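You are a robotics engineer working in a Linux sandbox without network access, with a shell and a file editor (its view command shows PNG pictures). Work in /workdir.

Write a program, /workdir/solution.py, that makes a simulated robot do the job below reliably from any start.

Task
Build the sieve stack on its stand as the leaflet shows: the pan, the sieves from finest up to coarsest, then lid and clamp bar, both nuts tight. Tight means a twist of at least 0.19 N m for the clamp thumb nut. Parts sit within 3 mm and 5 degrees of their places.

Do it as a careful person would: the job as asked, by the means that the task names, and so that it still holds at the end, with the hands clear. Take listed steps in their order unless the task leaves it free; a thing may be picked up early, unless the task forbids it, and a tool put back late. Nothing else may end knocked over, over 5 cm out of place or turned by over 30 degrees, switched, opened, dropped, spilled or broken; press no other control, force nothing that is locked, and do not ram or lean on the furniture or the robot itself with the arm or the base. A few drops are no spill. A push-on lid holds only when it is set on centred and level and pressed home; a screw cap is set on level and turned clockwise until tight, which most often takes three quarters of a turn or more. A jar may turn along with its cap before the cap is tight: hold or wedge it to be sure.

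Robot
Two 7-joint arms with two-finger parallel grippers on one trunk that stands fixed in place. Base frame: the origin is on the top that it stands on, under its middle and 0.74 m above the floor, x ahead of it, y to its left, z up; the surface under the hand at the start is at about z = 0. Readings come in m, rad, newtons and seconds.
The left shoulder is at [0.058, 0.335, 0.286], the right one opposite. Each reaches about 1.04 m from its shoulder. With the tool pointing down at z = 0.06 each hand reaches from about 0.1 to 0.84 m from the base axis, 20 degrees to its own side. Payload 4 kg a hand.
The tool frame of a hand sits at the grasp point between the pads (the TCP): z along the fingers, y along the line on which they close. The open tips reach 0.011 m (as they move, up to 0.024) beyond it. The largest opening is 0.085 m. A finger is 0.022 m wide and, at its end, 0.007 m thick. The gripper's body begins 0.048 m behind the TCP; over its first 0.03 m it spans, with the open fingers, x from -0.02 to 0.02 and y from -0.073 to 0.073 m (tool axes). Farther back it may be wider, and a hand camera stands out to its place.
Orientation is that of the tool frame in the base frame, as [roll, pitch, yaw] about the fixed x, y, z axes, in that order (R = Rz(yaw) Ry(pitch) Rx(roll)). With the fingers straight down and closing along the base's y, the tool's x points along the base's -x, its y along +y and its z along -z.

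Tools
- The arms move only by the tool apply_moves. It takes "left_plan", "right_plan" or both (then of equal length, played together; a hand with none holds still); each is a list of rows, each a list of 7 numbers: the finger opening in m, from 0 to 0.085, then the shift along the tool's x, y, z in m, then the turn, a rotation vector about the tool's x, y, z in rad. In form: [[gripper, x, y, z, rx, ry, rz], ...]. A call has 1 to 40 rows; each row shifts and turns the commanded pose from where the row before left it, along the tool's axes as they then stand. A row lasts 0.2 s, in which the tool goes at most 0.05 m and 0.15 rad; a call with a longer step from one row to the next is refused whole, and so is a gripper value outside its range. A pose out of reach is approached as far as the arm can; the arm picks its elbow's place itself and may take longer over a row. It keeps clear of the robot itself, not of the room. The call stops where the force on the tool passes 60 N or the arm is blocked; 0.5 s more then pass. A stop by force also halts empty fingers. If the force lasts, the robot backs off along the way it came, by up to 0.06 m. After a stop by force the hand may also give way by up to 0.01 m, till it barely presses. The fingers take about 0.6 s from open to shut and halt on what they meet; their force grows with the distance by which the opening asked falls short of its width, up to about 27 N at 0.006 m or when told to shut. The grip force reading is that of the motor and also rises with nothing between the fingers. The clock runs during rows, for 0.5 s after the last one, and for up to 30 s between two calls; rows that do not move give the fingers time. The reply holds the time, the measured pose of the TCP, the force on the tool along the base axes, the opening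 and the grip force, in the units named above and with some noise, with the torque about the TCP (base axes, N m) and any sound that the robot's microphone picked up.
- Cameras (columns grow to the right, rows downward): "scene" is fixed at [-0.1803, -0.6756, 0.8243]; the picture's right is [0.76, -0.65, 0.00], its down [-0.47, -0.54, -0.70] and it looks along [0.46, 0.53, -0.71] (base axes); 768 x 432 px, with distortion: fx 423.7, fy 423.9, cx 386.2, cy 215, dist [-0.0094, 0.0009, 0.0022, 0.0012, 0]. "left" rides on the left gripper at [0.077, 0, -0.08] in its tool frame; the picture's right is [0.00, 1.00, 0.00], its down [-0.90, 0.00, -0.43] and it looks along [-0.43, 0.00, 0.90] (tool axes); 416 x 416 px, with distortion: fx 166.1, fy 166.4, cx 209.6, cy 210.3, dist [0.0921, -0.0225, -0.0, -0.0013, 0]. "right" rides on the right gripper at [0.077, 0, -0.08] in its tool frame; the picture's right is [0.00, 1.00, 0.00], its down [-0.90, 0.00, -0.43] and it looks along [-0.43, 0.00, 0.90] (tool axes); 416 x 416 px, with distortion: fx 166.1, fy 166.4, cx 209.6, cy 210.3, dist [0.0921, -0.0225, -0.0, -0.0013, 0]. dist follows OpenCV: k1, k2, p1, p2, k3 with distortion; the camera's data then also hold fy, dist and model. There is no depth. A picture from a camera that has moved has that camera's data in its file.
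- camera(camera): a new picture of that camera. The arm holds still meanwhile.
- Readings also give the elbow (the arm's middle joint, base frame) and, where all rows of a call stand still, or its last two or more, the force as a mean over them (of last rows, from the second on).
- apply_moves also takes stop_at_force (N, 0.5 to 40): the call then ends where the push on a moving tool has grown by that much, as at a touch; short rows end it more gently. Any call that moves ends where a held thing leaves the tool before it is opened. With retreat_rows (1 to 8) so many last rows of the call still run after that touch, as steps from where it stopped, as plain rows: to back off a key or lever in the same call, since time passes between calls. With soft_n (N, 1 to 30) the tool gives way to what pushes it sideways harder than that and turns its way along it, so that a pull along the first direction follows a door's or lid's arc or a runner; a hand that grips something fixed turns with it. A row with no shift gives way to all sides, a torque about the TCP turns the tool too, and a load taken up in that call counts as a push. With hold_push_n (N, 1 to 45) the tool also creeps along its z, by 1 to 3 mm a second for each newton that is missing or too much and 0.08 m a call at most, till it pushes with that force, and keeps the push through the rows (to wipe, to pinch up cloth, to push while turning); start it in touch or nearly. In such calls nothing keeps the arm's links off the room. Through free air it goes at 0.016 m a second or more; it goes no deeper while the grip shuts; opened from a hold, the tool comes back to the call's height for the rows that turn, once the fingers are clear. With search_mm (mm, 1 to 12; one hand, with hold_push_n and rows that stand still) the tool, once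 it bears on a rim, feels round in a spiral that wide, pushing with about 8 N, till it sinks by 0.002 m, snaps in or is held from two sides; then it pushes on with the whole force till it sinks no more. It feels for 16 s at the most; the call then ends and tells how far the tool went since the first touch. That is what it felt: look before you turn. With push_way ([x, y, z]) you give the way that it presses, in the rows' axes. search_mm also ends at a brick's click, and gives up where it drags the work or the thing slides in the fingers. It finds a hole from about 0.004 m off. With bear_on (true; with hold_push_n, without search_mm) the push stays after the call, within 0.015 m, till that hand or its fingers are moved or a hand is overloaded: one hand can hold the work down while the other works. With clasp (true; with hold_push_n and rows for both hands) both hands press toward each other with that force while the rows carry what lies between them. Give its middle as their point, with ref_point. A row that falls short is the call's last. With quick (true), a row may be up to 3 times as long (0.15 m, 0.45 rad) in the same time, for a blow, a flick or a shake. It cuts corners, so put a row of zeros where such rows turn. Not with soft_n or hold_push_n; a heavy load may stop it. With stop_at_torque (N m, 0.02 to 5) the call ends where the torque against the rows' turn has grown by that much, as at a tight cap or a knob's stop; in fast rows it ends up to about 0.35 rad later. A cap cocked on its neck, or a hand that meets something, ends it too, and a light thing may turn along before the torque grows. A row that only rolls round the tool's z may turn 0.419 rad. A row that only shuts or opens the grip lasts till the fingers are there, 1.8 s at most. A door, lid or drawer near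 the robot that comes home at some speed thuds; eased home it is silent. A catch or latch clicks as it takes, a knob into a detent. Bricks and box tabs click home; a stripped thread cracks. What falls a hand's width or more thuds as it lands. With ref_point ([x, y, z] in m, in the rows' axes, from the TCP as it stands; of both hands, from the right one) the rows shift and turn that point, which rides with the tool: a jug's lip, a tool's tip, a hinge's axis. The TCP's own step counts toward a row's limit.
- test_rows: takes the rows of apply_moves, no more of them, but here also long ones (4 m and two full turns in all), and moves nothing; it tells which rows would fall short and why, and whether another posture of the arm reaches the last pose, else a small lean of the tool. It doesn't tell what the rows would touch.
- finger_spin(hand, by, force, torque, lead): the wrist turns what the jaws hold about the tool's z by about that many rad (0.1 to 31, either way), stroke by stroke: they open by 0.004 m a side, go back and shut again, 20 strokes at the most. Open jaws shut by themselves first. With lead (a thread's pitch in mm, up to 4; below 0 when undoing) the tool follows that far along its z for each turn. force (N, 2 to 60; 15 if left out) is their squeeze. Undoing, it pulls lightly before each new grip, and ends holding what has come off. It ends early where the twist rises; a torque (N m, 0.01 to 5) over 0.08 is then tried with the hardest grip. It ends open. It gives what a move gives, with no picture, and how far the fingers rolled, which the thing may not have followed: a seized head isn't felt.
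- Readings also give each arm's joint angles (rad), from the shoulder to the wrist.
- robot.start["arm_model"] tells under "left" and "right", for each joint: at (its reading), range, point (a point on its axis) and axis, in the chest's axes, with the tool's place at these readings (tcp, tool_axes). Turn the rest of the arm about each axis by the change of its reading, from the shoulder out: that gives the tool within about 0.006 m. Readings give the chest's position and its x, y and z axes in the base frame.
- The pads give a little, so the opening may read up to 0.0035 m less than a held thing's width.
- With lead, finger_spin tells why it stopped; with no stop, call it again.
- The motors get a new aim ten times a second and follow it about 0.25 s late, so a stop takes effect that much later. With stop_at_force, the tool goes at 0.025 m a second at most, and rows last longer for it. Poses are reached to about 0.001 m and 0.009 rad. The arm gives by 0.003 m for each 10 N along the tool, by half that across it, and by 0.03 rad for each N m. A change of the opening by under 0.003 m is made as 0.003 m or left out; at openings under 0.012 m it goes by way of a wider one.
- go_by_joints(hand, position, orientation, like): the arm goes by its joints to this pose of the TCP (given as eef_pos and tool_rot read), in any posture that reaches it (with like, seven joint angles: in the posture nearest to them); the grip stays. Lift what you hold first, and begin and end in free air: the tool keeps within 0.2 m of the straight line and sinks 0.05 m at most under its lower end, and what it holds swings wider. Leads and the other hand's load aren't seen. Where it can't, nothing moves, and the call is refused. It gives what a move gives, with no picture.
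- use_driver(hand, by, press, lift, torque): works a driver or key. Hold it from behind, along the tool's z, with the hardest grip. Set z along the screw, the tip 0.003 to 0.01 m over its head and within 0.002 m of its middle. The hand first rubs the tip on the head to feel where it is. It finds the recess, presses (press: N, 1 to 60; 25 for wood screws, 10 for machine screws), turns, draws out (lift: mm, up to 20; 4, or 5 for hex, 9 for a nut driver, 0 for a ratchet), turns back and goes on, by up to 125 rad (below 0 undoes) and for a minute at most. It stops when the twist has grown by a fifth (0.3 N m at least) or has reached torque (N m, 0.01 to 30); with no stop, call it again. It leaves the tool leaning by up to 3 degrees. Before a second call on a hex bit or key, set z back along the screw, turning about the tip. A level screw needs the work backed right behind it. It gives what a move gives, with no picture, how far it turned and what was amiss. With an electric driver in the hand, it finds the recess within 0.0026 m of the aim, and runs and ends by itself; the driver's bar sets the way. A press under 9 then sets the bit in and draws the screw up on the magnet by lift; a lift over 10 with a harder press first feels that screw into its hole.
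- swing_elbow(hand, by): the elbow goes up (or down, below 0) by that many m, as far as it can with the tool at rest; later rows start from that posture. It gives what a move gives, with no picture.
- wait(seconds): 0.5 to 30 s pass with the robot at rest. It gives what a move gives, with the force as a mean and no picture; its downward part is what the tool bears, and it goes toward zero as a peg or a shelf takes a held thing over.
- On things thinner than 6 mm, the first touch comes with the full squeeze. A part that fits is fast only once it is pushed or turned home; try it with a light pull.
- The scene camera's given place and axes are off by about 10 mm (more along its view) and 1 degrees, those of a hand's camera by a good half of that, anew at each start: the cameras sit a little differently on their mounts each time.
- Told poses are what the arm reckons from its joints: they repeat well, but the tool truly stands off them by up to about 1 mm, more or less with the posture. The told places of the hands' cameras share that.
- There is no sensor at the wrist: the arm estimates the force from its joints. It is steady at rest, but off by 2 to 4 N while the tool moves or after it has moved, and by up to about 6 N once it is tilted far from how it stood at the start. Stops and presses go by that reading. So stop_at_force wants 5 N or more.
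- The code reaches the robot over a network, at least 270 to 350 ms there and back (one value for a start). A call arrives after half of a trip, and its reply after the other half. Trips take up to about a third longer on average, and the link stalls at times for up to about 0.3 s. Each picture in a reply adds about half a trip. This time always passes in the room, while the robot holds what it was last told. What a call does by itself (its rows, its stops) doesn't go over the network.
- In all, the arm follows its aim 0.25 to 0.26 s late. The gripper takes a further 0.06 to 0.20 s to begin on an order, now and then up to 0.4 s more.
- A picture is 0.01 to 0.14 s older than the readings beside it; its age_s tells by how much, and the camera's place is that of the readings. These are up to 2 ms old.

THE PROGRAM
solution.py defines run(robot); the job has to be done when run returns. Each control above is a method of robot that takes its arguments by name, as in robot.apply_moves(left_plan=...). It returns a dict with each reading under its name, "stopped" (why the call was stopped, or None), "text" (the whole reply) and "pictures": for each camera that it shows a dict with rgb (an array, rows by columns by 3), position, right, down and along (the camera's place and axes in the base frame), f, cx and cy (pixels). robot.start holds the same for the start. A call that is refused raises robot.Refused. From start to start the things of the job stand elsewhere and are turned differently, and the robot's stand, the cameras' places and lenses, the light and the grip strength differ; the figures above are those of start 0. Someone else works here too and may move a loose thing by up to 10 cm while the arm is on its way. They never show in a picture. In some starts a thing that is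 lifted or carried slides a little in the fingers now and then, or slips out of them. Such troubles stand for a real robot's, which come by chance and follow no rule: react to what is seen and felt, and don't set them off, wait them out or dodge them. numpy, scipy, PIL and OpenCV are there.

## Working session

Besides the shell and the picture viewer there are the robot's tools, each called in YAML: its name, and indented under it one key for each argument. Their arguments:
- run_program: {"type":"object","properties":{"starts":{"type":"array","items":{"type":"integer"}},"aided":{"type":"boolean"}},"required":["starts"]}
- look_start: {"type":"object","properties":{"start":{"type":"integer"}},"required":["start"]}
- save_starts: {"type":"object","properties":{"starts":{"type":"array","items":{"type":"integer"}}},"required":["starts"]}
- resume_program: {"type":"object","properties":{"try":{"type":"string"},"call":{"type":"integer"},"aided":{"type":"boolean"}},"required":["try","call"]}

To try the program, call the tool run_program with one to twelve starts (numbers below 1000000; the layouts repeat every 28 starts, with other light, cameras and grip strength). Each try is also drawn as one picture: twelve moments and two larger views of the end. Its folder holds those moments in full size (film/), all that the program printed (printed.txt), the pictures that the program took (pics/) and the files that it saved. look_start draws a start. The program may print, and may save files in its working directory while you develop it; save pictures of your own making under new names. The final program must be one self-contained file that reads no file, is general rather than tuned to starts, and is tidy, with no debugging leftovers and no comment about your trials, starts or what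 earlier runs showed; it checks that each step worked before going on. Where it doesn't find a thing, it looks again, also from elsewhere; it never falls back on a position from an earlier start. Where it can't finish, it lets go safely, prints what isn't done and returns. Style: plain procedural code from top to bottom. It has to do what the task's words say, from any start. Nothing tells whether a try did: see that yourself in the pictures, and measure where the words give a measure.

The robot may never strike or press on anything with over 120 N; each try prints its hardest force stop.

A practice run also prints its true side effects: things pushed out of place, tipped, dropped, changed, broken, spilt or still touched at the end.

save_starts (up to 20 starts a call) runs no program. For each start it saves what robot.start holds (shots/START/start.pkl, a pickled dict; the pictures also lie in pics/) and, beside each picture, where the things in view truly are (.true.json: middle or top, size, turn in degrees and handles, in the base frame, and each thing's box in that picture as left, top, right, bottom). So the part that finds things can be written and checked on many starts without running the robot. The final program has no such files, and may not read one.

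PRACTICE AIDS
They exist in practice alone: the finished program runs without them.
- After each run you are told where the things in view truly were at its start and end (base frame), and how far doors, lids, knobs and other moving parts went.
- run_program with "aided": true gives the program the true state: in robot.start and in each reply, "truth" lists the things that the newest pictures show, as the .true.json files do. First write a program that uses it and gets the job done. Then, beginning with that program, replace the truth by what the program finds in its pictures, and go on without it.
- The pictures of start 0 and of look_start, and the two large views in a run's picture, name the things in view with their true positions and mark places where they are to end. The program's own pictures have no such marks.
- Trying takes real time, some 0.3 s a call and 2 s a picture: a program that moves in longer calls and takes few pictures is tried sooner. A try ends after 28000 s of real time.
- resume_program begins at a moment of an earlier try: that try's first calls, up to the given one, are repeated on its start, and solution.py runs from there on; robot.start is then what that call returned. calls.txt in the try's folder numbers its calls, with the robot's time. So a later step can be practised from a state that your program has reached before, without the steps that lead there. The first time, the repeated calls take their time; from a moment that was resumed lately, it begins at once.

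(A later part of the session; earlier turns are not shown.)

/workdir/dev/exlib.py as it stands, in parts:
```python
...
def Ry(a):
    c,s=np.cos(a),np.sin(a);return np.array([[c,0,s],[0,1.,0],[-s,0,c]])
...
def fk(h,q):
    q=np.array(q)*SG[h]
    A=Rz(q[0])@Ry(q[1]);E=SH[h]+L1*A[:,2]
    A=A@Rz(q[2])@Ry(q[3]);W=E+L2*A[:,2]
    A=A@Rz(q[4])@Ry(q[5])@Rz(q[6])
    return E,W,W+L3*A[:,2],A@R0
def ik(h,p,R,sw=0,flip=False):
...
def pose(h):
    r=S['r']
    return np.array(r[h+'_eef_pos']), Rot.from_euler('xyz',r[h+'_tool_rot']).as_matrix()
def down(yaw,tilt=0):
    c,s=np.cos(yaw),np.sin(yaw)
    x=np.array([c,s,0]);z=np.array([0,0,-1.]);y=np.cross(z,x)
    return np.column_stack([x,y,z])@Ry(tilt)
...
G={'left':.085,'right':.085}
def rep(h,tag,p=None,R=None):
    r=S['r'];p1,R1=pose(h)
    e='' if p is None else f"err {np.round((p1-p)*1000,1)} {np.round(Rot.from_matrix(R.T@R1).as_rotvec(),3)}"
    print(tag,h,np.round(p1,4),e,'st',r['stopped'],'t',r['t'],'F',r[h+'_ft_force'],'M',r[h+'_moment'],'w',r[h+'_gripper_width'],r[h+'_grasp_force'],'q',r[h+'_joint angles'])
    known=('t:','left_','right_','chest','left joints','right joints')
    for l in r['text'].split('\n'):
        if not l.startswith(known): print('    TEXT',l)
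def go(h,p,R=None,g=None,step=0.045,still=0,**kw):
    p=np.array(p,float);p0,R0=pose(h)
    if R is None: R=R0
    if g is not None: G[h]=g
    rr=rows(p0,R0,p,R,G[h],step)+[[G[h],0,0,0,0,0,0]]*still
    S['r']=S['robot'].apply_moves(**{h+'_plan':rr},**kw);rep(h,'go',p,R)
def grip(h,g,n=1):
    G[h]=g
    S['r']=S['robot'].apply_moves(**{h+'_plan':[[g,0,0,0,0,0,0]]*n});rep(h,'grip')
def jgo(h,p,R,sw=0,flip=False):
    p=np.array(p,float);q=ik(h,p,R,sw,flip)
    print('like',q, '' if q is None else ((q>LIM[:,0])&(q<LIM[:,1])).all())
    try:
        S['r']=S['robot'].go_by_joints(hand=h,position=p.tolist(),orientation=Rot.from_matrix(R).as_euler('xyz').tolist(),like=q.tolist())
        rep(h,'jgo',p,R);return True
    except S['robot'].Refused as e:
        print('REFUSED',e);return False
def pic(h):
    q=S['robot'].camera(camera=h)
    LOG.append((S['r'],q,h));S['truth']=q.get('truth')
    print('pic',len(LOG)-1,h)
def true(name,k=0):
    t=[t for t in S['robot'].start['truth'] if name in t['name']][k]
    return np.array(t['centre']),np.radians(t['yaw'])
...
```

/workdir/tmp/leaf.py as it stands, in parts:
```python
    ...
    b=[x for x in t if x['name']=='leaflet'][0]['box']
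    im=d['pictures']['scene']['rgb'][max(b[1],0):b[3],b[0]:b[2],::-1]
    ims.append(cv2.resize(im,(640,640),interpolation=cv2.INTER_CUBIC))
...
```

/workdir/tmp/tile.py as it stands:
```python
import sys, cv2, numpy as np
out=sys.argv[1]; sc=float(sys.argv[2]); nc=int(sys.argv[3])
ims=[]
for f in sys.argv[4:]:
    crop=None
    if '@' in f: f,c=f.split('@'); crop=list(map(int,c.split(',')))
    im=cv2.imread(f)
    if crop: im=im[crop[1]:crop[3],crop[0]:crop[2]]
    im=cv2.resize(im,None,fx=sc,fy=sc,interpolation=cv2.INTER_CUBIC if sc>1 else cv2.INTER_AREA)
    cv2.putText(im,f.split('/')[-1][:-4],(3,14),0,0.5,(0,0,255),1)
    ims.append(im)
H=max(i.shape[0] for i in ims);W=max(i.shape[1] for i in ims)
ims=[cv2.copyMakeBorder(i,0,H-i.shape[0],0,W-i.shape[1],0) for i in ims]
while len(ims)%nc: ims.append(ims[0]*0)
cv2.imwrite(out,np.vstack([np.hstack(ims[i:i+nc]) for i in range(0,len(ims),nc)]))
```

View /workdir/tmp/a.png

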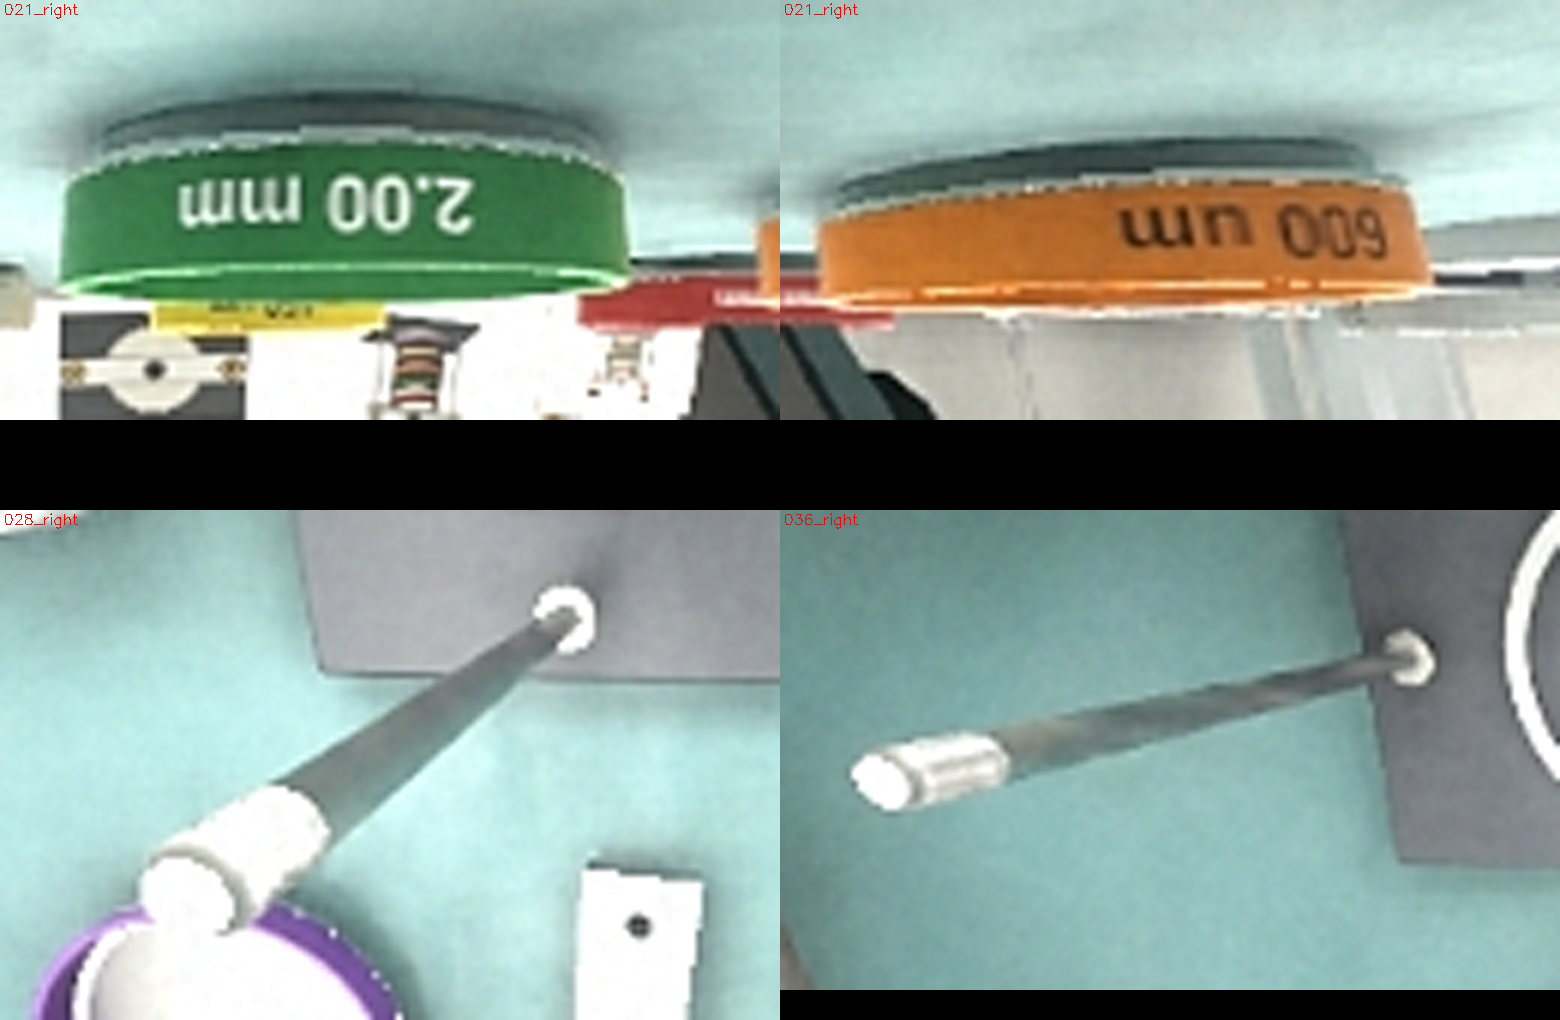

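```bash
cd /workdir; cat >> dev/exlib.py <<'E'
def over(h,c,z,yaws,back=0.06,ztop=0.30):
    """camera roughly above c"""
    first=True
    for y in yaws:
        R=down(y);p=np.array([c[0],c[1],z])-back*R[:,0]
        if first:
            p0,_=pose(h)
            if p0[2]<ztop-.01: go(h,[p0[0],p0[1],ztop])
            jgo(h,[p[0],p[1],ztop],R);first=False
            if z<ztop: go(h,p,R)
        else: go(h,p,R)
        grip(h,G[h]);pic(h)
E
cat > dev/ex3.py <<'E'
def main():
    d=np.radians
    h='left'
    over(h,true('lid')[0],.08,d([-60,-150,-240]),back=0.03)
    over(h,true('sieve',0)[0]*0+[.39,.18,0],.075,d([180,270,360]),back=0.03)
    over(h,[.47,.33,0],.075,d([180]),back=0.05)
    go(h,[.40,.45,.33])
    h='right'
    over(h,true('pan')[0],.075,d([180,90]),back=0.04)
    over(h,[.39,-.33,0],.075,d([270,180,90,45]),back=0.0)
    over(h,[.39,-.33,0],.2,d([270,180,90]),back=0.0)
    over(h,true('nut',0)[0],.05,d([270,180]),back=0.05)
    over(h,true('bar')[0],.05,d([180]),back=0.05)
    over(h,true('bar')[0]+[0,-.09,0],.04,d([180]),back=0.05)
    c=true('stand')[0]
    over(h,c,.27,d([270,180,90,45]),back=0.0)
    over(h,c,.08,d([180]),back=0.05)
    over(h,c+[0,-.09,0],.262,d([270,180,90,45]),back=0.03)
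    over(h,c+[0,.09,0],.262,d([180,90]),back=0.03)
    pic('scene')
E
cat dev/exlib.py dev/ex3.py > solution.py; echo 'print("\n"*3+"."*3000)' >/dev/null
```

```text
(no output)
```

run_program:
  starts: [19]
  aided: true

```text
start 19: the program ran to its end; ended at 281 s after 119 calls; force stops 0; side effects: none; picture: runs/006_start19/film.png
truly, at the start (base frame, m): sieve stand middle [0.418, 0.001, 0.117], turned -90.0 degrees; receiver pan middle [0.414, -0.494, 0.014], turned -142.0 degrees; small test sieve middle [0.258, 0.18, 0.014], turned -92.0 degrees; small test sieve middle [0.4, -0.326, 0.014], turned -85.0 degrees; small test sieve middle [0.292, 0.315, 0.014], turned -101.0 degrees; small test sieve middle [0.12, -0.13, 0.014], turned 21.0 degrees; small test sieve middle [0.469, 0.331, 0.014], turned -173.0 degrees; small test sieve middle [0.207, -0.33, 0.014], turned 12.0 degrees; small test sieve middle [0.39, 0.178, 0.014], turned -90.0 degrees; small test sieve middle [0.392, -0.193, 0.014], turned -94.0 degrees; sieve lid middle [0.295, 0.46, 0.016], turned 2.0 degrees; clamp bar middle [0.246, 0.001, 0.006], turned -91.0 degrees; clamp thumb nut middle [0.293, -0.188, 0.008], turned -96.0 degrees; clamp thumb nut middle [0.119, 0.021, 0.008], turned -172.0 degrees; leaflet middle [0.644, -0.274, 0.133], turned -78.0 degrees
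truly, at the end (base frame, m): sieve stand middle [0.412, -0.003, 0.117], turned -86.0 degrees; receiver pan middle [0.414, -0.494, 0.014], turned -142.0 degrees; small test sieve middle [0.258, 0.18, 0.014], turned -92.0 degrees; small test sieve middle [0.4, -0.326, 0.014], turned -85.0 degrees; small test sieve middle [0.292, 0.315, 0.014], turned -101.0 degrees; small test sieve middle [0.12, -0.13, 0.014], turned 21.0 degrees; small test sieve middle [0.469, 0.331, 0.014], turned -173.0 degrees; small test sieve middle [0.207, -0.33, 0.014], turned 12.0 degrees; small test sieve middle [0.39, 0.178, 0.014], turned -90.0 degrees; small test sieve middle [0.392, -0.193, 0.014], turned -94.0 degrees; sieve lid middle [0.295, 0.46, 0.016], turned 2.0 degrees; clamp bar middle [0.246, 0.001, 0.006], turned -91.0 degrees; clamp thumb nut middle [0.293, -0.188, 0.008], turned -96.0 degrees; clamp thumb nut middle [0.119, 0.021, 0.008], turned -172.0 degrees; leaflet middle [0.644, -0.274, 0.133], turned -78.0 degrees
3] [-0.004  0.006 -1.898] st None t 253.7 F [1.6, -0.3, 1.0] M [0.18, 0.2, 0.08] w 0.0853 0.0 q [1.26, 1.206, 2.098, 1.599, -1.148, 2.049, -3.06]
    TEXT right hand out of reach, approached as far as the arm can: row 1 (row 1: joint 6, 7 at its end (1 is at the shoulder); short by 0.003 m and 0.122 rad)
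    TEXT hardest press of base, trunk or arm so far: 63 N
    TEXT stops so far: 2
grip right [ 0.4383 -0.1     0.2607]  st None t 254.7 F [1.6, -0.2, 1.1] M [0.18, 0.19, 0.09] w 0.0853 0.1 q [1.26, 1.206, 2.098, 1.599, -1.148, 2.051, -3.06]
    TEXT hardest press of base, trunk or arm so far: 63 N
    TEXT stops so far: 2
pic 28 right
go right [ 0.4379 -0.1016  0.2701] err [ -0.4  -1.6 -29.9] [0. 0. 0.] st None t 256.3 F [0.7, 0.8, -1.3] M [0.02, 0.1, 0.05] w 0.0853 0.1 q [1.257, 1.187, 2.103, 1.583, -1.134, 2.058, -3.061]
    TEXT right hand out of reach, approached as far as the arm can: row 1 (row 1: joint 6, 7 at its end (1 is at the shoulder); short by 0.03 m and 0.0 rad)
    TEXT hardest press of base, trunk or arm so far: 63 N
    TEXT stops so far: 2
like [ 0.8262  0.661   0.      0.9367 -0.      1.5439  2.3154] True
jgo right [0.4478 0.0911 0.2995] err [-0.2  0.1 -0.5] [0.006 0.    0.001] st None t 272.7 F [1.4, -2.6, -0.8] M [0.52, 0.18, 0.2] w 0.0853 0.2 q [0.822, 0.663, -0.01, 0.934, 0.009, 1.546, 2.313]
    TEXT hardest press of base, trunk or arm so far: 63 N
    TEXT stops so far: 2
go right [0.4484 0.0909 0.2639] err [ 0.4 -0.1  1.9] [-0.009  0.    -0.   ] st None t 273.8 F [0.8, -1.3, 2.2] M [0.31, 0.16, 0.02] w 0.0853 0.1 q [0.81, 0.665, -0.023, 1.044, 0.007, 1.426, 2.314]
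    TEXT hardest press of base, trunk or arm so far: 63 N
    TEXT stops so far: 2
grip right [0.4484 0.091  0.2628]  st None t 274.9 F [1.3, -0.5, 2.2] M [0.16, 0.24, 0.01] w 0.0853 0.0 q [0.81, 0.667, -0.023, 1.045, 0.007, 1.424, 2.314]
    TEXT hardest press of base, trunk or arm so far: 63 N
    TEXT stops so far: 2
pic 29 right
go right [0.4179 0.0616 0.2616] err [-0.1  0.6 -0.4] [-0.002  0.002  0.002] st None t 278.7 F [2.0, -2.3, -0.4] M [0.51, 0.23, 0.18] w 0.0853 0.1 q [0.988, 0.565, 0.288, 1.246, -0.157, 1.351, 0.859]
    TEXT hardest press of base, trunk or arm so far: 63 N
    TEXT stops so far: 2
grip right [0.4178 0.0614 0.261 ]  st None t 279.7 F [1.7, -2.2, -0.1] M [0.48, 0.2, 0.2] w 0.0853 0.2 q [0.988, 0.565, 0.286, 1.248, -0.155, 1.349, 0.86]
    TEXT hardest press of base, trunk or arm so far: 63 N
    TEXT stops so far: 2
pic 30 right
pic 31 scene
```

```bash
cd /workdir; sed -i "s/known=('t:',/known=('hardest press','stops so far','t:',/" dev/exlib.py; grep -v -e 'hardest press' -e 'stops so far' runs/006_start19/printed.txt | grep -B2 -A0 -e TEXT -e REFUSED -e 'st [^N]' | cut -c1-250; cd runs/006_start19/pics; ls *.png | tr '\n' ' '; python3 ../../../tmp/tile.py /workdir/tmp/a.png 0.62 7 $(ls *right.png *left.png | tail -n +3)
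```

```text
grip right [ 0.3905 -0.3297  0.0749]  st None t 97.7 F [1.8, -1.3, -0.3] M [0.32, 0.31, 0.16] w 0.0853 0.0 q [0.347, 0.478, 0.463, 2.224, -0.426, 0.518, -2.698]
pic 10 right
go right [ 0.3918 -0.3281  0.0786] err [1.8 1.9 3.6] [-0.018 -0.008 -0.158] st stopped in row 12 (right hand): the arm was blocked (forearm on something outside); the commanded pose is now the measured one t 102.1 F [1.2, -2.5, 0.7] M [0.51, 0.16, 0.
    TEXT right hand out of reach, approached as far as the arm can: row 12 (row 12: joint 6, 7 at its end (1 is at the shoulder); short by 0.001 m and 0.14 rad)
    TEXT the right forearm leant on something, up to 20 N
    TEXT stopped in row 12 (right hand): the arm was blocked (forearm on something outside); the commanded pose is now the measured one
grip right [ 0.3915 -0.3284  0.0786]  st None t 103.1 F [1.1, -2.5, 0.5] M [0.51, 0.16, 0.12] w 0.0853 0.1 q [0.803, 1.599, 2.08, 2.243, -1.278, 1.977, -3.065]
pic 11 right
go right [ 0.3965 -0.32    0.0882] err [ 6.5 10.  13.2] [-0.043  0.032 -0.935] st stopped in row 2 (right hand): the arm was blocked (forearm on something outside); the commanded pose is now the measured one t 104.9 F [-0.4, -0.5, 0.0] M [0.18, -0.14
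    TEXT right hand out of reach, approached as far as the arm can: row 1 (row 1: joint 6, 7 at its end (1 is at the shoulder); short by 0.001 m and 0.122 rad)
    TEXT the right forearm leant on something, up to 89 N
    TEXT stopped in row 2 (right hand): the arm was blocked (forearm on something outside); the commanded pose is now the measured one
grip right [ 0.3966 -0.3197  0.0882]  st None t 106.0 F [-0.1, -0.1, 1.0] M [0.14, -0.1, 0.19] w 0.0853 0.0 q [0.794, 1.611, 2.136, 2.246, -1.281, 2.042, -3.065]
    TEXT the right forearm leant on something, up to 15 N
pic 12 right
go right [ 0.3952 -0.3217  0.1721] err [  -1.4   -2.  -127.9] [ 0.007  0.003 -0.009] st None t 108.0 F [1.1, 0.5, -1.3] M [0.03, 0.16, 0.03] w 0.0853 0.1 q [0.792, 1.415, 2.25, 2.126, -1.082, 2.049, -3.058]
    TEXT right hand out of reach, approached as far as the arm can: row 3 (row 3: joint 6, 7 at its end (1 is at the shoulder); short by 0.043 m and 0.0 rad)
    TEXT the right forearm leant on something, up to 15 N
--
pic 14 right
go right [ 0.3892 -0.3312  0.1991] err [-0.8 -1.2 -0.9] [-0.004  0.    -0.153] st None t 126.7 F [0.9, -0.8, 1.7] M [0.31, 0.05, 0.21] w 0.0853 0.1 q [0.782, 1.361, 2.274, 2.061, -1.002, 2.049, -3.061]
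    TEXT right hand out of reach, approached as far as the arm can: row 12 (row 12: joint 6, 7 at its end (1 is at the shoulder); short by 0.001 m and 0.122 rad)
--
pic 15 right
go right [ 0.3876 -0.3329  0.2114] err [ -1.4  -1.5 -88.6] [0. 0. 0.] st None t 129.3 F [1.5, 0.2, 0.5] M [0.07, 0.26, 0.12] w 0.0853 0.1 q [0.78, 1.333, 2.286, 2.04, -0.977, 2.053, -3.061]
    TEXT right hand out of reach, approached as far as the arm can: row 1 (row 1: joint 6, 7 at its end (1 is at the shoulder); short by 0.021 m and 0.0 rad)
--
pic 21 right
go right [ 0.4177 -0.0008  0.2695] err [-0.3 -1.8 -0.5] [-0.006 -0.005 -1.45 ] st None t 199.4 F [0.7, -2.0, 1.7] M [0.41, 0.1, 0.28] w 0.0853 0.0 q [1.403, 1.187, 2.035, 1.428, -1.213, 2.047, -3.056]
    TEXT right hand out of reach, approached as far as the arm can: row 2 (row 2: joint 6, 7 at its end (1 is at the shoulder); short by 0.001 m and 0.122 rad)
--
pic 22 right
go right [ 0.4177 -0.0006  0.2694] err [-0.3 -1.6 -0.6] [-0.009 -0.002 -2.227] st None t 202.0 F [0.4, -1.9, 1.7] M [0.4, 0.08, 0.24] w 0.0853 0.0 q [1.403, 1.187, 2.035, 1.428, -1.213, 2.047, -3.065]
    TEXT right hand out of reach, approached as far as the arm can: row 1 (row 1: joint 6, 7 at its end (1 is at the shoulder); short by 0.001 m and 0.14 rad)
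--
pic 23 right
go right [ 0.4176 -0.0027  0.2783] err [ -0.1  -2.1 -21.7] [-0.007 -0.004 -0.009] st None t 204.7 F [-0.2, -1.8, 0.5] M [0.38, -0.03, 0.21] w 0.0853 0.2 q [1.403, 1.168, 2.04, 1.422, -1.203, 2.051, -3.054]
    TEXT right hand out of reach, approached as far as the arm can: row 1 (row 1: joint 6, 7 at its end (1 is at the shoulder); short by 0.021 m and 0.0 rad)
--
pic 26 right
go right [ 0.4388 -0.0989  0.2619] err [20.8 20.1 -0.1] [-0.007  0.002 -1.12 ] st None t 251.0 F [1.2, -1.2, 1.2] M [0.32, 0.1, 0.13] w 0.0853 0.0 q [1.262, 1.204, 2.1, 1.595, -1.148, 2.051, -3.056]
    TEXT right hand out of reach, approached as far as the arm can: row 4 (row 4: joint 6, 7 at its end (1 is at the shoulder); short by 0.001 m and 0.07 rad)
--
pic 27 right
go right [ 0.4383 -0.1001  0.2607] err [41.5 10.1 -1.3] [-0.004  0.006 -1.898] st None t 253.7 F [1.6, -0.3, 1.0] M [0.18, 0.2, 0.08] w 0.0853 0.0 q [1.26, 1.206, 2.098, 1.599, -1.148, 2.049, -3.06]
    TEXT right hand out of reach, approached as far as the arm can: row 1 (row 1: joint 6, 7 at its end (1 is at the shoulder); short by 0.003 m and 0.122 rad)
--
pic 28 right
go right [ 0.4379 -0.1016  0.2701] err [ -0.4  -1.6 -29.9] [0. 0. 0.] st None t 256.3 F [0.7, 0.8, -1.3] M [0.02, 0.1, 0.05] w 0.0853 0.1 q [1.257, 1.187, 2.103, 1.583, -1.134, 2.058, -3.061]
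    TEXT right hand out of reach, approached as far as the arm can: row 1 (row 1: joint 6, 7 at its end (1 is at the shoulder); short by 0.03 m and 0.0 rad)
000_left.png 000_right.png 000_scene.png 005_left.png 009_left.png 013_left.png 019_left.png 023_left.png 027_left.png 033_left.png 040_right.png 044_right.png 050_right.png 054_right.png 058_right.png 061_right.png 068_right.png 072_right.png 075_right.png 082_right.png 086_right.png 092_right.png 098_right.png 104_right.png 107_right.png 111_right.png 114_right.png 120_right.png 126_right.png 129_right.png 132_right.png 136_right.png 142_right.png 145_right.png 146_scene.png 
```

View /workdir/tmp/a.png

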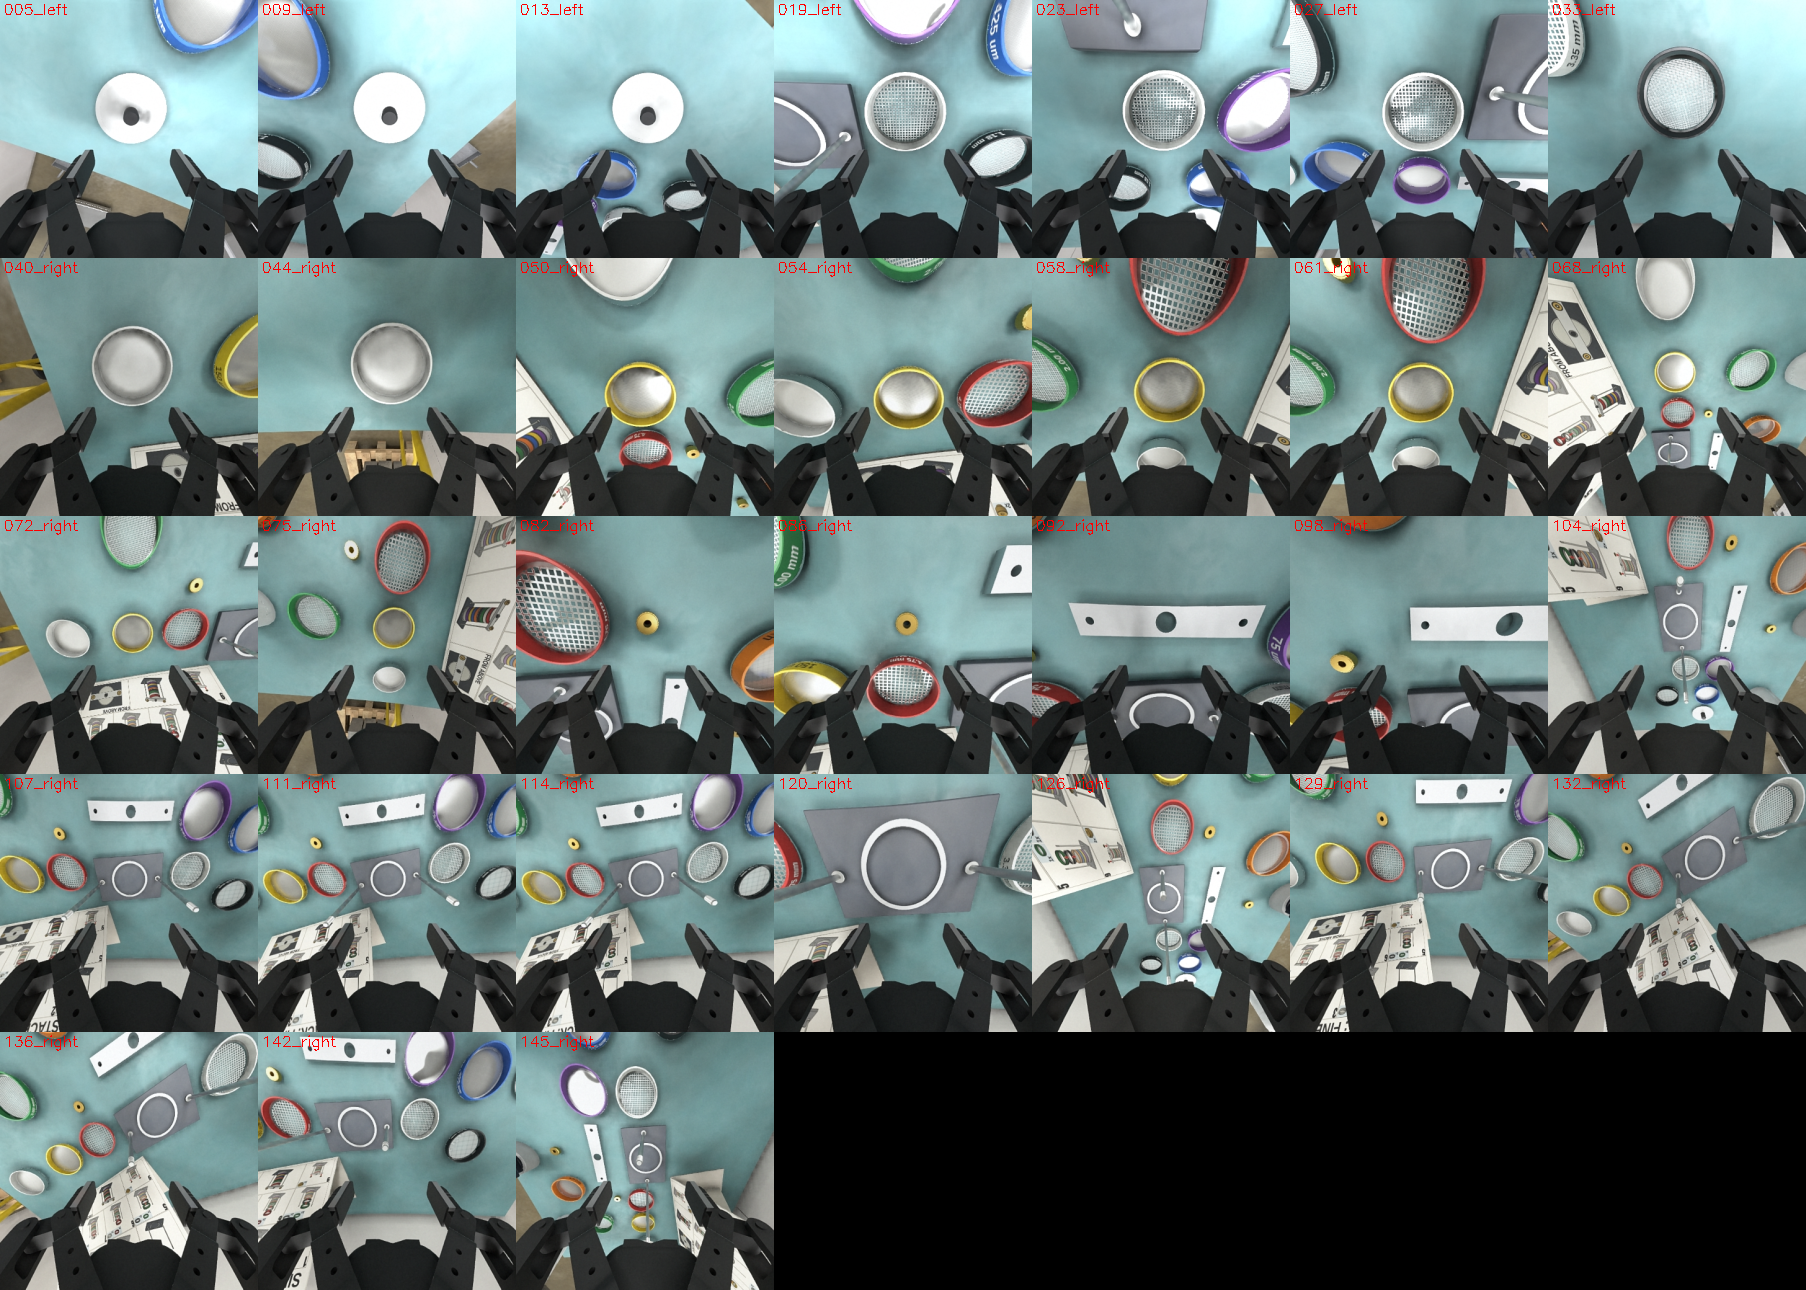

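```bash
cd /workdir
cat > dev/vis0.py <<'E'
import numpy as np, cv2, pickle
from scipy.spatial.transform import Rotation as Rot
from scipy.optimize import least_squares
from scipy.ndimage import map_coordinates
np.set_printoptions(precision=4,suppress=True,linewidth=160)
def mkview(pic):
    A=np.array([pic['right'],pic['down'],pic['along']],float);u,_,vt=np.linalg.svd(A)
    return dict(img=pic['rgb'].astype(np.float32),C0=np.array(pic['position'],float),A0=u@vt,f=np.array([pic['f'],pic.get('fy',pic['f'])]),c=np.array([pic['cx'],pic['cy']]),dist=np.array(pic['dist']))
def cam(v,d):
    return v['C0']+d[:3]@v['A0'], Rot.from_rotvec(d[3:]).as_matrix()@v['A0']
def project(v,P,d):
    C,A=cam(v,d);Q=(P-C)@A.T
    z=np.maximum(Q[...,2],1e-4);x=Q[...,0]/z;y=Q[...,1]/z;r2=np.minimum(x*x+y*y,3.6)
    k1,k2,p1,p2,k3=v['dist'];g=1+r2*(k1+r2*(k2+r2*k3))
    return np.stack([x*g+2*p1*x*y+p2*(r2+2*x*x),y*g+p1*(r2+2*y*y)+2*p2*x*y],-1)*v['f']+v['c']
def warp(v,d,c,z,half,res):
    t=np.arange(-half,half,res)+res/2
    X,Y=np.meshgrid(c[0]+t,c[1]-t)
    uv=project(v,np.stack([X,Y,X*0+z],-1),d).astype(np.float32)
    return cv2.remap(v['img'],uv[...,0],uv[...,1],cv2.INTER_CUBIC)
def samp(img,uv):
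    uv=uv.astype(np.float32);return np.stack([map_coordinates(img[...,k],[uv[...,1],uv[...,0]],order=1,mode='nearest') for k in range(3)],-1)
def circ(c,r,z,a): return np.stack([c[0]+r*np.cos(a),c[1]+r*np.sin(a),z+0*a],-1)
def rays(v,uv,d):
    K=np.array([[v['f'][0],0,v['c'][0]],[0,v['f'][1],v['c'][1]],[0,0,1]])
    n=cv2.undistortPointsIter(uv.reshape(-1,1,2).astype(float),K,v['dist'],None,None,(3,50,1e-9)).reshape(-1,2)
    C,A=cam(v,d);return C,np.c_[n,np.ones(len(n))]@A
def onplane(v,uv,z,d):
    C,D=rays(v,uv,d);return C+D*((z-C[2])/D[:,2])[:,None]
def radial(v,d,c,z,r0,r1,a,n=81):
    rr=np.linspace(r0,r1,n)
    P=circ(c,rr[None],z,a[:,None]+0*rr[None]);return rr,samp(v['img'],project(v,P,d))
E
cat > tmp/g1.py <<'E'
import sys;sys.path.insert(0,'dev')
from vis0 import *
L=pickle.load(open('runs/006_start19/log.pkl','rb'))
V=[mkview(q['pictures'][h]) for r,q,h in L]
print(L[0][1].keys(),L[0][1]['taken'],L[0][1]['text'])
for r,q,h in L[:12:3]:
    R=Rot.from_euler('xyz',r[h+'_tool_rot']).as_matrix();v=mkview(q['pictures'][h]);print(R.T@(v['C0']-r[h+'_eef_pos']),(v['A0']@R).ravel())
# outer edges
T={'lid':[.295,.46],'white':[.39,.178],'black':[.469,.331],'pan':[.414,-.494],'yellow':[.4,-.326]}
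obs={'left':[(3,'white'),(4,'white'),(5,'white'),(6,'black')],'right':[(7,'pan'),(8,'pan'),(9,'yellow'),(10,'yellow'),(11,'yellow'),(13,'yellow'),(14,'yellow'),(15,'yellow')]}
a=np.linspace(0,2*np.pi,90,endpoint=False)
D={}
for h in obs:
    names=sorted(set(n for i,n in obs[h]));x=np.r_[np.zeros(6),np.concatenate([T[n]+[.054] for n in names])]
    for it,w in enumerate([.012,.006,.003,.0015,.0015]):
        E=[]
        for i,n in obs[h]:
            k=6+3*names.index(n);c=x[k:k+2];r=x[k+2]
            C,_=cam(V[i],x[:6]);aa=a[((C[:2]-c)@np.array([np.cos(a),np.sin(a)]))<0.045]
            rr,S=radial(V[i],x[:6],c,.027,r-w,r+w,aa)
            if it<3:
                ref=S[:,-3:].mean(1,keepdims=True);ch=S/S.sum(-1,keepdims=True);df=np.abs(S-ref).sum(-1)>(60)
                j=80-np.argmax(df[:,::-1],1)
            else:
                g=np.linalg.norm(np.gradient(cv2.GaussianBlur(S,(15,1),0),axis=1),axis=-1);j=g.argmax(1)
            E.append((i,k,project(V[i],circ(c,rr[j],.027,aa),x[:6])))
        def res(x):
            o=[np.linalg.norm(onplane(V[i],uv,.027,x[:6])[:,:2]-x[k:k+2],axis=1)-x[k+2] for i,k,uv in E]
            pri=[(x[6+3*j:8+3*j]-T[n])*1.0 for j,n in enumerate(names)]
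            return np.concatenate(o+pri+[x[:3]*.03,x[3:6]*.02])*1000
        s=least_squares(res,x,loss='cauchy',f_scale=.4);x=s.x
    print(h,x[:6],np.median(np.abs(s.fun)));[print(n,x[6+3*j:9+3*j]) for j,n in enumerate(names)]
    D[h]=x[:6]
pickle.dump(D,open('tmp/D19.pkl','wb'))
E
python3 tmp/g1.py
```

```text
dict_keys(['stopped', 'text', 'taken', 'truth', 'pictures'])  taken
[ 0.0778  0.     -0.0798] [-0.0003  1.     -0.0003 -0.9034 -0.0004 -0.4289 -0.4289  0.0001  0.9034]
[ 0.0768 -0.0008 -0.0798] [ 0.0001  1.     -0.0007 -0.9025 -0.0002 -0.4307 -0.4307  0.0007  0.9025]
[ 0.0768 -0.0004 -0.0799] [-0.0009  1.      0.0019 -0.9025 -0.     -0.4308 -0.4308 -0.0021  0.9025]
[ 0.0771  0.0007 -0.0795] [-0.0006  1.      0.0008 -0.9032 -0.0002 -0.4292 -0.4292 -0.001   0.9032]
left [ 0.0108 -0.0141  0.1349 -0.066  -0.0253 -0.0031] 0.015925833328655613
black [0.4907 0.3399 0.0013]
white [0.3895 0.1784 0.0105]
right [-0.0019  0.0023 -0.0065 -0.0057  0.0019 -0.0012] 0.19756440280336088
pan [ 0.415  -0.4944  0.0528]
yellow [ 0.4003 -0.3264  0.0531]
```

```bash
cd /workdir; sed -i "s/return np.concatenate(o+pri+\[x\[:3\]\*.03,x\[3:6\]\*.02\])\*1000/return np.concatenate([q*.053\/x[E[m][1]+2] for m,q in enumerate(o)]+pri+[x[:3]*.05,x[3:6]*.02,(x[8::3]-.053)*(1 if it>2 else 10)])*1000/; s/enumerate(\[.012,/enumerate([.009,/; s/loss='cauchy'/loss='soft_l1'/" tmp/g1.py; python3 tmp/g1.py | tail -6
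cat > tmp/g2.py <<'E'
import sys;sys.path.insert(0,'dev')
from vis0 import *
L=pickle.load(open('runs/006_start19/log.pkl','rb'));D=pickle.load(open('tmp/D19.pkl','rb'))
V=[mkview(q['pictures'][h]) for r,q,h in L]
def W(i,c,z,half):
    res=2*half/520
    im=warp(V[i],D[L[i][2]],c,z,half,res).clip(0,255).astype(np.uint8)[...,::-1].copy()
    st=.01 if half>.03 else .002
    for k in np.arange(-int(half/st),int(half/st)+1):
        x=int(260+k*st/res);cv2.line(im,(x,255),(x,265 if k%5 else 275),(0,0,255),1);cv2.line(im,(255,x),(265 if k%5 else 275,x),(0,0,255),1)
    cv2.putText(im,f'{i} z={z} tick={st}',(3,14),0,0.5,(0,0,255),1)
    return im
ims=[W(7,[.415,-.4944],.027,.065),W(6,[.469,.331],.027,.065),W(1,[.295,.46],.012,.065),W(24,[.418,.001],.015,.11),W(18,[.246,.001],.012,.11),W(16,[.293,-.188],.016,.02)]
cv2.imwrite('tmp/a.png',np.vstack([np.hstack(ims[:3]),np.hstack(ims[3:])]))
E
python3 tmp/g2.py
```

```text
left [-0.0013  0.0014 -0.0023  0.0094  0.0072 -0.0218] 0.10638874054440736
black [0.4691 0.3308 0.053 ]
white [0.3903 0.1775 0.0531]
right [-0.0019  0.0023 -0.0066 -0.0054  0.0022 -0.002 ] 0.2019058721131017
pan [ 0.415  -0.4944  0.0528]
yellow [ 0.4003 -0.3265  0.0531]
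```

View /workdir/tmp/a.png

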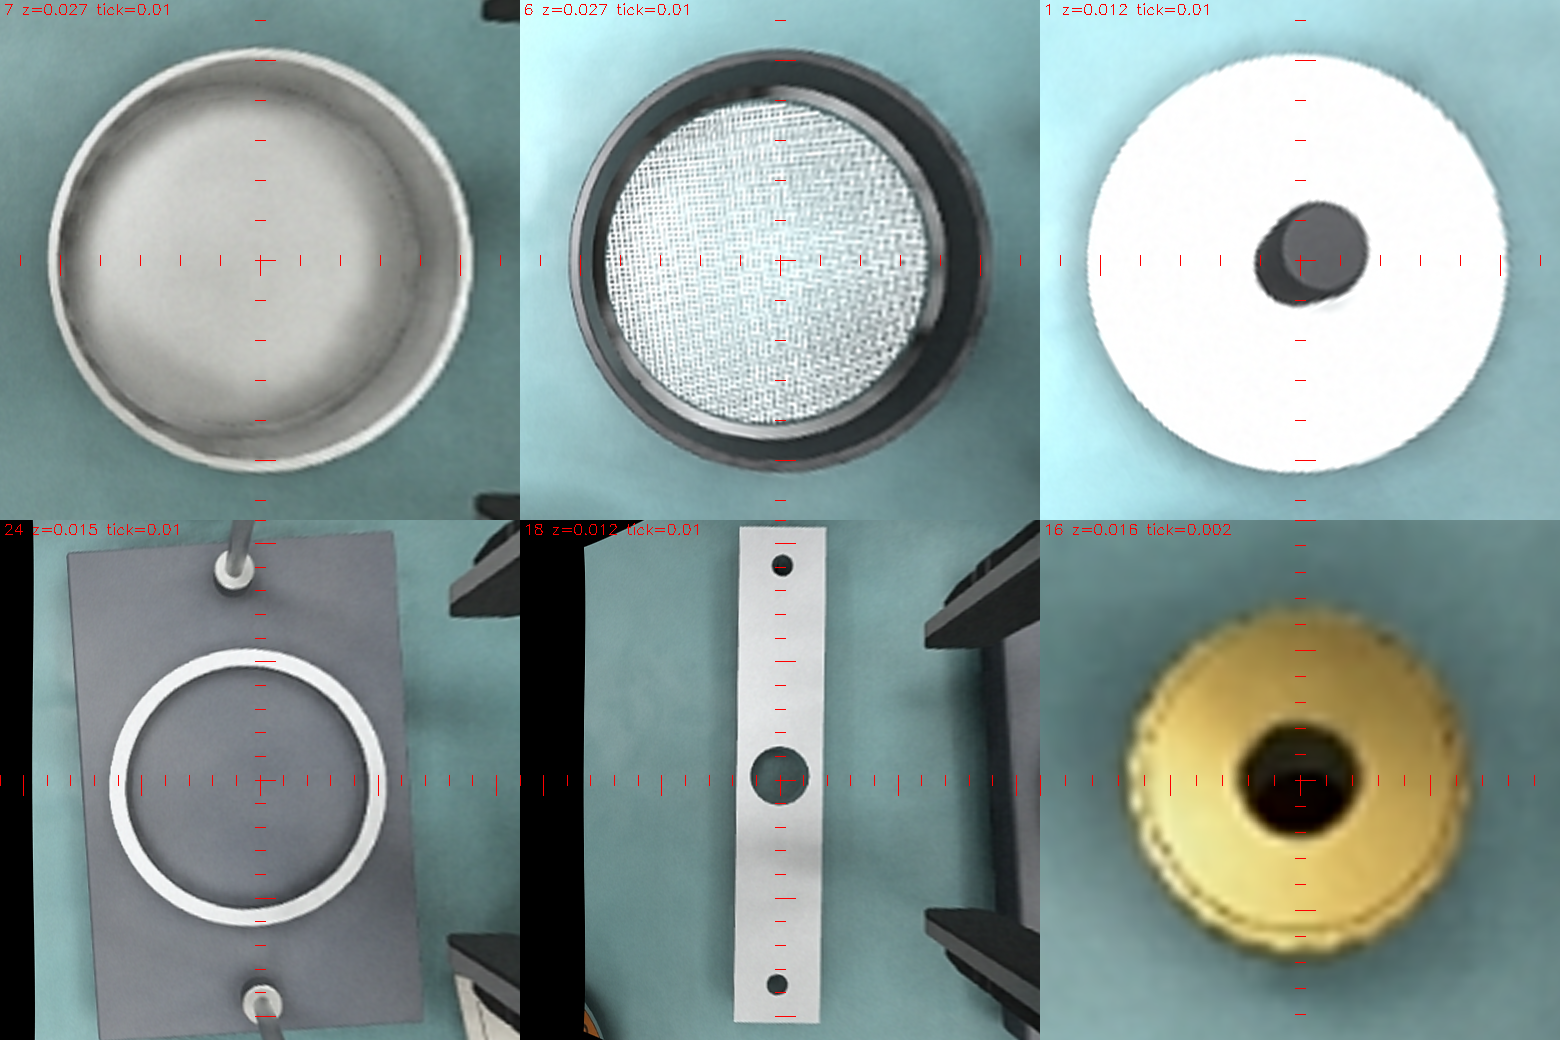

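```bash
cd /workdir; cat > dev/ex4.py <<'E'
def main():
    d=np.radians
    go('left',[.43,.2,.40]);go('right',[.40,-.2,.36])
    R=down(d(90),0)@Ry(0)
    # left camera looks horizontally along -y
    x=np.array([0,0,1.]);z=np.array([0,-1.,0]);R=np.column_stack([x,np.cross(z,x),z])@Ry(d(25))
    print(R)
    jgo('left',[.40,.02,.42],R)
    for yaw,g in ((180,.085),(180,.003),(90,.003),(90,.024),(90,.085)):
        jgo('right',[.40,-.2,.36],down(d(yaw)));grip('right',g);pic('left')
    pic('scene')
E
cat dev/exlib.py dev/ex4.py > solution.py
```

```text
(no output)
```

run_program:
  starts: [19]
  aided: true

```text
start 19: the program ran to its end; ended at 27 s after 19 calls; force stops 0; side effects: none; picture: runs/007_start19/film.png
truly, at the start (base frame, m): sieve stand middle [0.418, 0.001, 0.117], turned -90.0 degrees; receiver pan middle [0.414, -0.494, 0.014], turned -142.0 degrees; small test sieve middle [0.258, 0.18, 0.014], turned -92.0 degrees; small test sieve middle [0.4, -0.326, 0.014], turned -85.0 degrees; small test sieve middle [0.292, 0.315, 0.014], turned -101.0 degrees; small test sieve middle [0.12, -0.13, 0.014], turned 21.0 degrees; small test sieve middle [0.469, 0.331, 0.014], turned -173.0 degrees; small test sieve middle [0.207, -0.33, 0.014], turned 12.0 degrees; small test sieve middle [0.39, 0.178, 0.014], turned -90.0 degrees; small test sieve middle [0.392, -0.193, 0.014], turned -94.0 degrees; sieve lid middle [0.295, 0.46, 0.016], turned 2.0 degrees; clamp bar middle [0.246, 0.001, 0.006], turned -91.0 degrees; clamp thumb nut middle [0.293, -0.188, 0.008], turned -96.0 degrees; clamp thumb nut middle [0.119, 0.021, 0.008], turned -172.0 degrees; leaflet middle [0.644, -0.274, 0.133], turned -78.0 degrees
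truly, at the end (base frame, m): sieve stand middle [0.418, 0.001, 0.117], turned -90.0 degrees; receiver pan middle [0.414, -0.494, 0.014], turned -142.0 degrees; small test sieve middle [0.258, 0.18, 0.014], turned -92.0 degrees; small test sieve middle [0.4, -0.326, 0.014], turned -85.0 degrees; small test sieve middle [0.292, 0.315, 0.014], turned -101.0 degrees; small test sieve middle [0.12, -0.13, 0.014], turned 21.0 degrees; small test sieve middle [0.469, 0.331, 0.014], turned -173.0 degrees; small test sieve middle [0.207, -0.33, 0.014], turned 12.0 degrees; small test sieve middle [0.39, 0.178, 0.014], turned -90.0 degrees; small test sieve middle [0.392, -0.193, 0.014], turned -94.0 degrees; sieve lid middle [0.295, 0.46, 0.016], turned 2.0 degrees; clamp bar middle [0.246, 0.001, 0.006], turned -91.0 degrees; clamp thumb nut middle [0.293, -0.188, 0.008], turned -96.0 degrees; clamp thumb nut middle [0.119, 0.021, 0.008], turned -172.0 degrees; leaflet middle [0.644, -0.274, 0.133], turned -78.0 degrees
9, -1.6, 1.2] M [0.48, 0.17, 0.21] w 0.0853 0.0 q [-0.604, 0.384, -1.386, 1.532, 0.382, 1.534, 2.36]
[[ 0.     -1.      0.    ]
 [ 0.4226  0.     -0.9063]
 [ 0.9063  0.      0.4226]]
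like [ 0.0865  0.7352 -0.      2.2175 -1.7422  1.9827  2.9359] True
REFUSED it found no way there; nothing moved
like [ 0.3652  0.1228 -0.      1.5562  0.      1.4626  2.7764] True
jgo right [ 0.3995 -0.2     0.3599] err [-0.5  0.  -0.1] [-0.002 -0.002 -0.   ] st None t 7.6 F [0.5, -1.2, 0.4] M [0.25, 0.14, 0.11] w 0.0853 0.1 q [0.333, 0.122, -0.031, 1.559, 0.003, 1.461, 2.775]
grip right [ 0.4001 -0.2003  0.3596]  st None t 8.7 F [0.3, -1.3, 0.5] M [0.26, 0.12, 0.09] w 0.0853 0.1 q [0.333, 0.122, -0.031, 1.557, 0.003, 1.461, 2.775]
pic 0 left
like [ 0.3652  0.1228 -0.      1.5562  0.      1.4626  2.7764] True
jgo right [ 0.4001 -0.2003  0.3597] err [ 0.1 -0.3 -0.3] [-0.001 -0.002  0.002] st None t 10.3 F [0.4, -1.3, 0.5] M [0.24, 0.12, 0.09] w 0.0853 0.0 q [0.333, 0.122, -0.031, 1.557, 0.003, 1.461, 2.775]
grip right [ 0.4001 -0.2003  0.3596]  st None t 12.1 F [0.6, -1.4, 0.4] M [0.26, 0.16, 0.1] w 0.0027 0.1 q [0.333, 0.122, -0.031, 1.557, 0.003, 1.461, 2.775]
pic 1 left
like [ 0.3652  0.1228 -0.      1.5562  0.      1.4626  1.2056] True
jgo right [ 0.3998 -0.2     0.3597] err [-0.2  0.  -0.3] [ 0.001 -0.001 -0.002] st None t 18.2 F [1.9, -0.1, -0.1] M [0.16, 0.23, 0.21] w 0.0027 0.1 q [0.422, 0.122, 0.068, 1.559, -0.005, 1.463, 1.218]
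grip right [ 0.3998 -0.2     0.3597]  st None t 19.2 F [1.8, -0.2, -0.3] M [0.18, 0.22, 0.21] w 0.0027 0.0 q [0.422, 0.122, 0.068, 1.559, -0.005, 1.463, 1.22]
pic 2 left
like [ 0.3652  0.1228 -0.      1.5562  0.      1.4626  1.2056] True
jgo right [ 0.3998 -0.2     0.3597] err [-0.2  0.  -0.3] [ 0.    -0.002 -0.003] st None t 20.9 F [1.7, -0.1, -0.3] M [0.16, 0.21, 0.2] w 0.0027 0.2 q [0.422, 0.122, 0.068, 1.559, -0.005, 1.463, 1.22]
grip right [ 0.3998 -0.2     0.3596]  st None t 22.3 F [1.8, -0.1, -0.1] M [0.16, 0.21, 0.21] w 0.0235 0.0 q [0.422, 0.122, 0.068, 1.559, -0.005, 1.463, 1.22]
pic 3 left
like [ 0.3652  0.1228 -0.      1.5562  0.      1.4626  1.2056] True
jgo right [ 0.3998 -0.2     0.3596] err [-0.2  0.  -0.4] [ 0.    -0.002 -0.003] st None t 23.9 F [1.7, -0.2, -0.1] M [0.18, 0.21, 0.22] w 0.0235 0.0 q [0.422, 0.122, 0.068, 1.559, -0.005, 1.463, 1.22]
grip right [ 0.3998 -0.2     0.3595]  st None t 25.4 F [1.7, -0.1, -0.2] M [0.16, 0.21, 0.22] w 0.0853 0.2 q [0.422, 0.122, 0.068, 1.559, -0.005, 1.463, 1.22]
pic 4 left
pic 5 scene
```

```bash
cd /workdir; cat >> dev/exlib.py <<'E'
def jpath(h,p,R,sw=0,n=3):
    q0=np.array(S['r'][h+'_joint angles']);q1=ik(h,np.array(p,float),R,sw)
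    print('target',q1)
    for k in range(1,n+1):
        q=q0+(q1-q0)*k/n;E,W,pp,RR=fk(h,q)
        S['r']=S['robot'].go_by_joints(hand=h,position=pp.tolist(),orientation=Rot.from_matrix(RR).as_euler('xyz').tolist(),like=q.tolist());rep(h,'jp',pp,RR)
E
cat > dev/ex4.py <<'E'
def main():
    d=np.radians
    go('left',[.43,.2,.40]);go('right',[.40,-.2,.36])
    x=np.array([0,0,-1.]);z=np.array([0,-1.,0]);R=np.column_stack([x,np.cross(z,x),z])@Ry(d(25))
    jpath('left',[.40,.0,.48],R)
    for yaw,g in ((180,.085),(180,.003),(90,.003),(90,.024),(90,.085)):
        jgo('right',[.40,-.2,.36],down(d(yaw)));grip('right',g);pic('left')
    pic('scene')
    print(('.'*100+'\n')*30)
E
cat dev/exlib.py dev/ex4.py > solution.py
```

```text
(no output)
```

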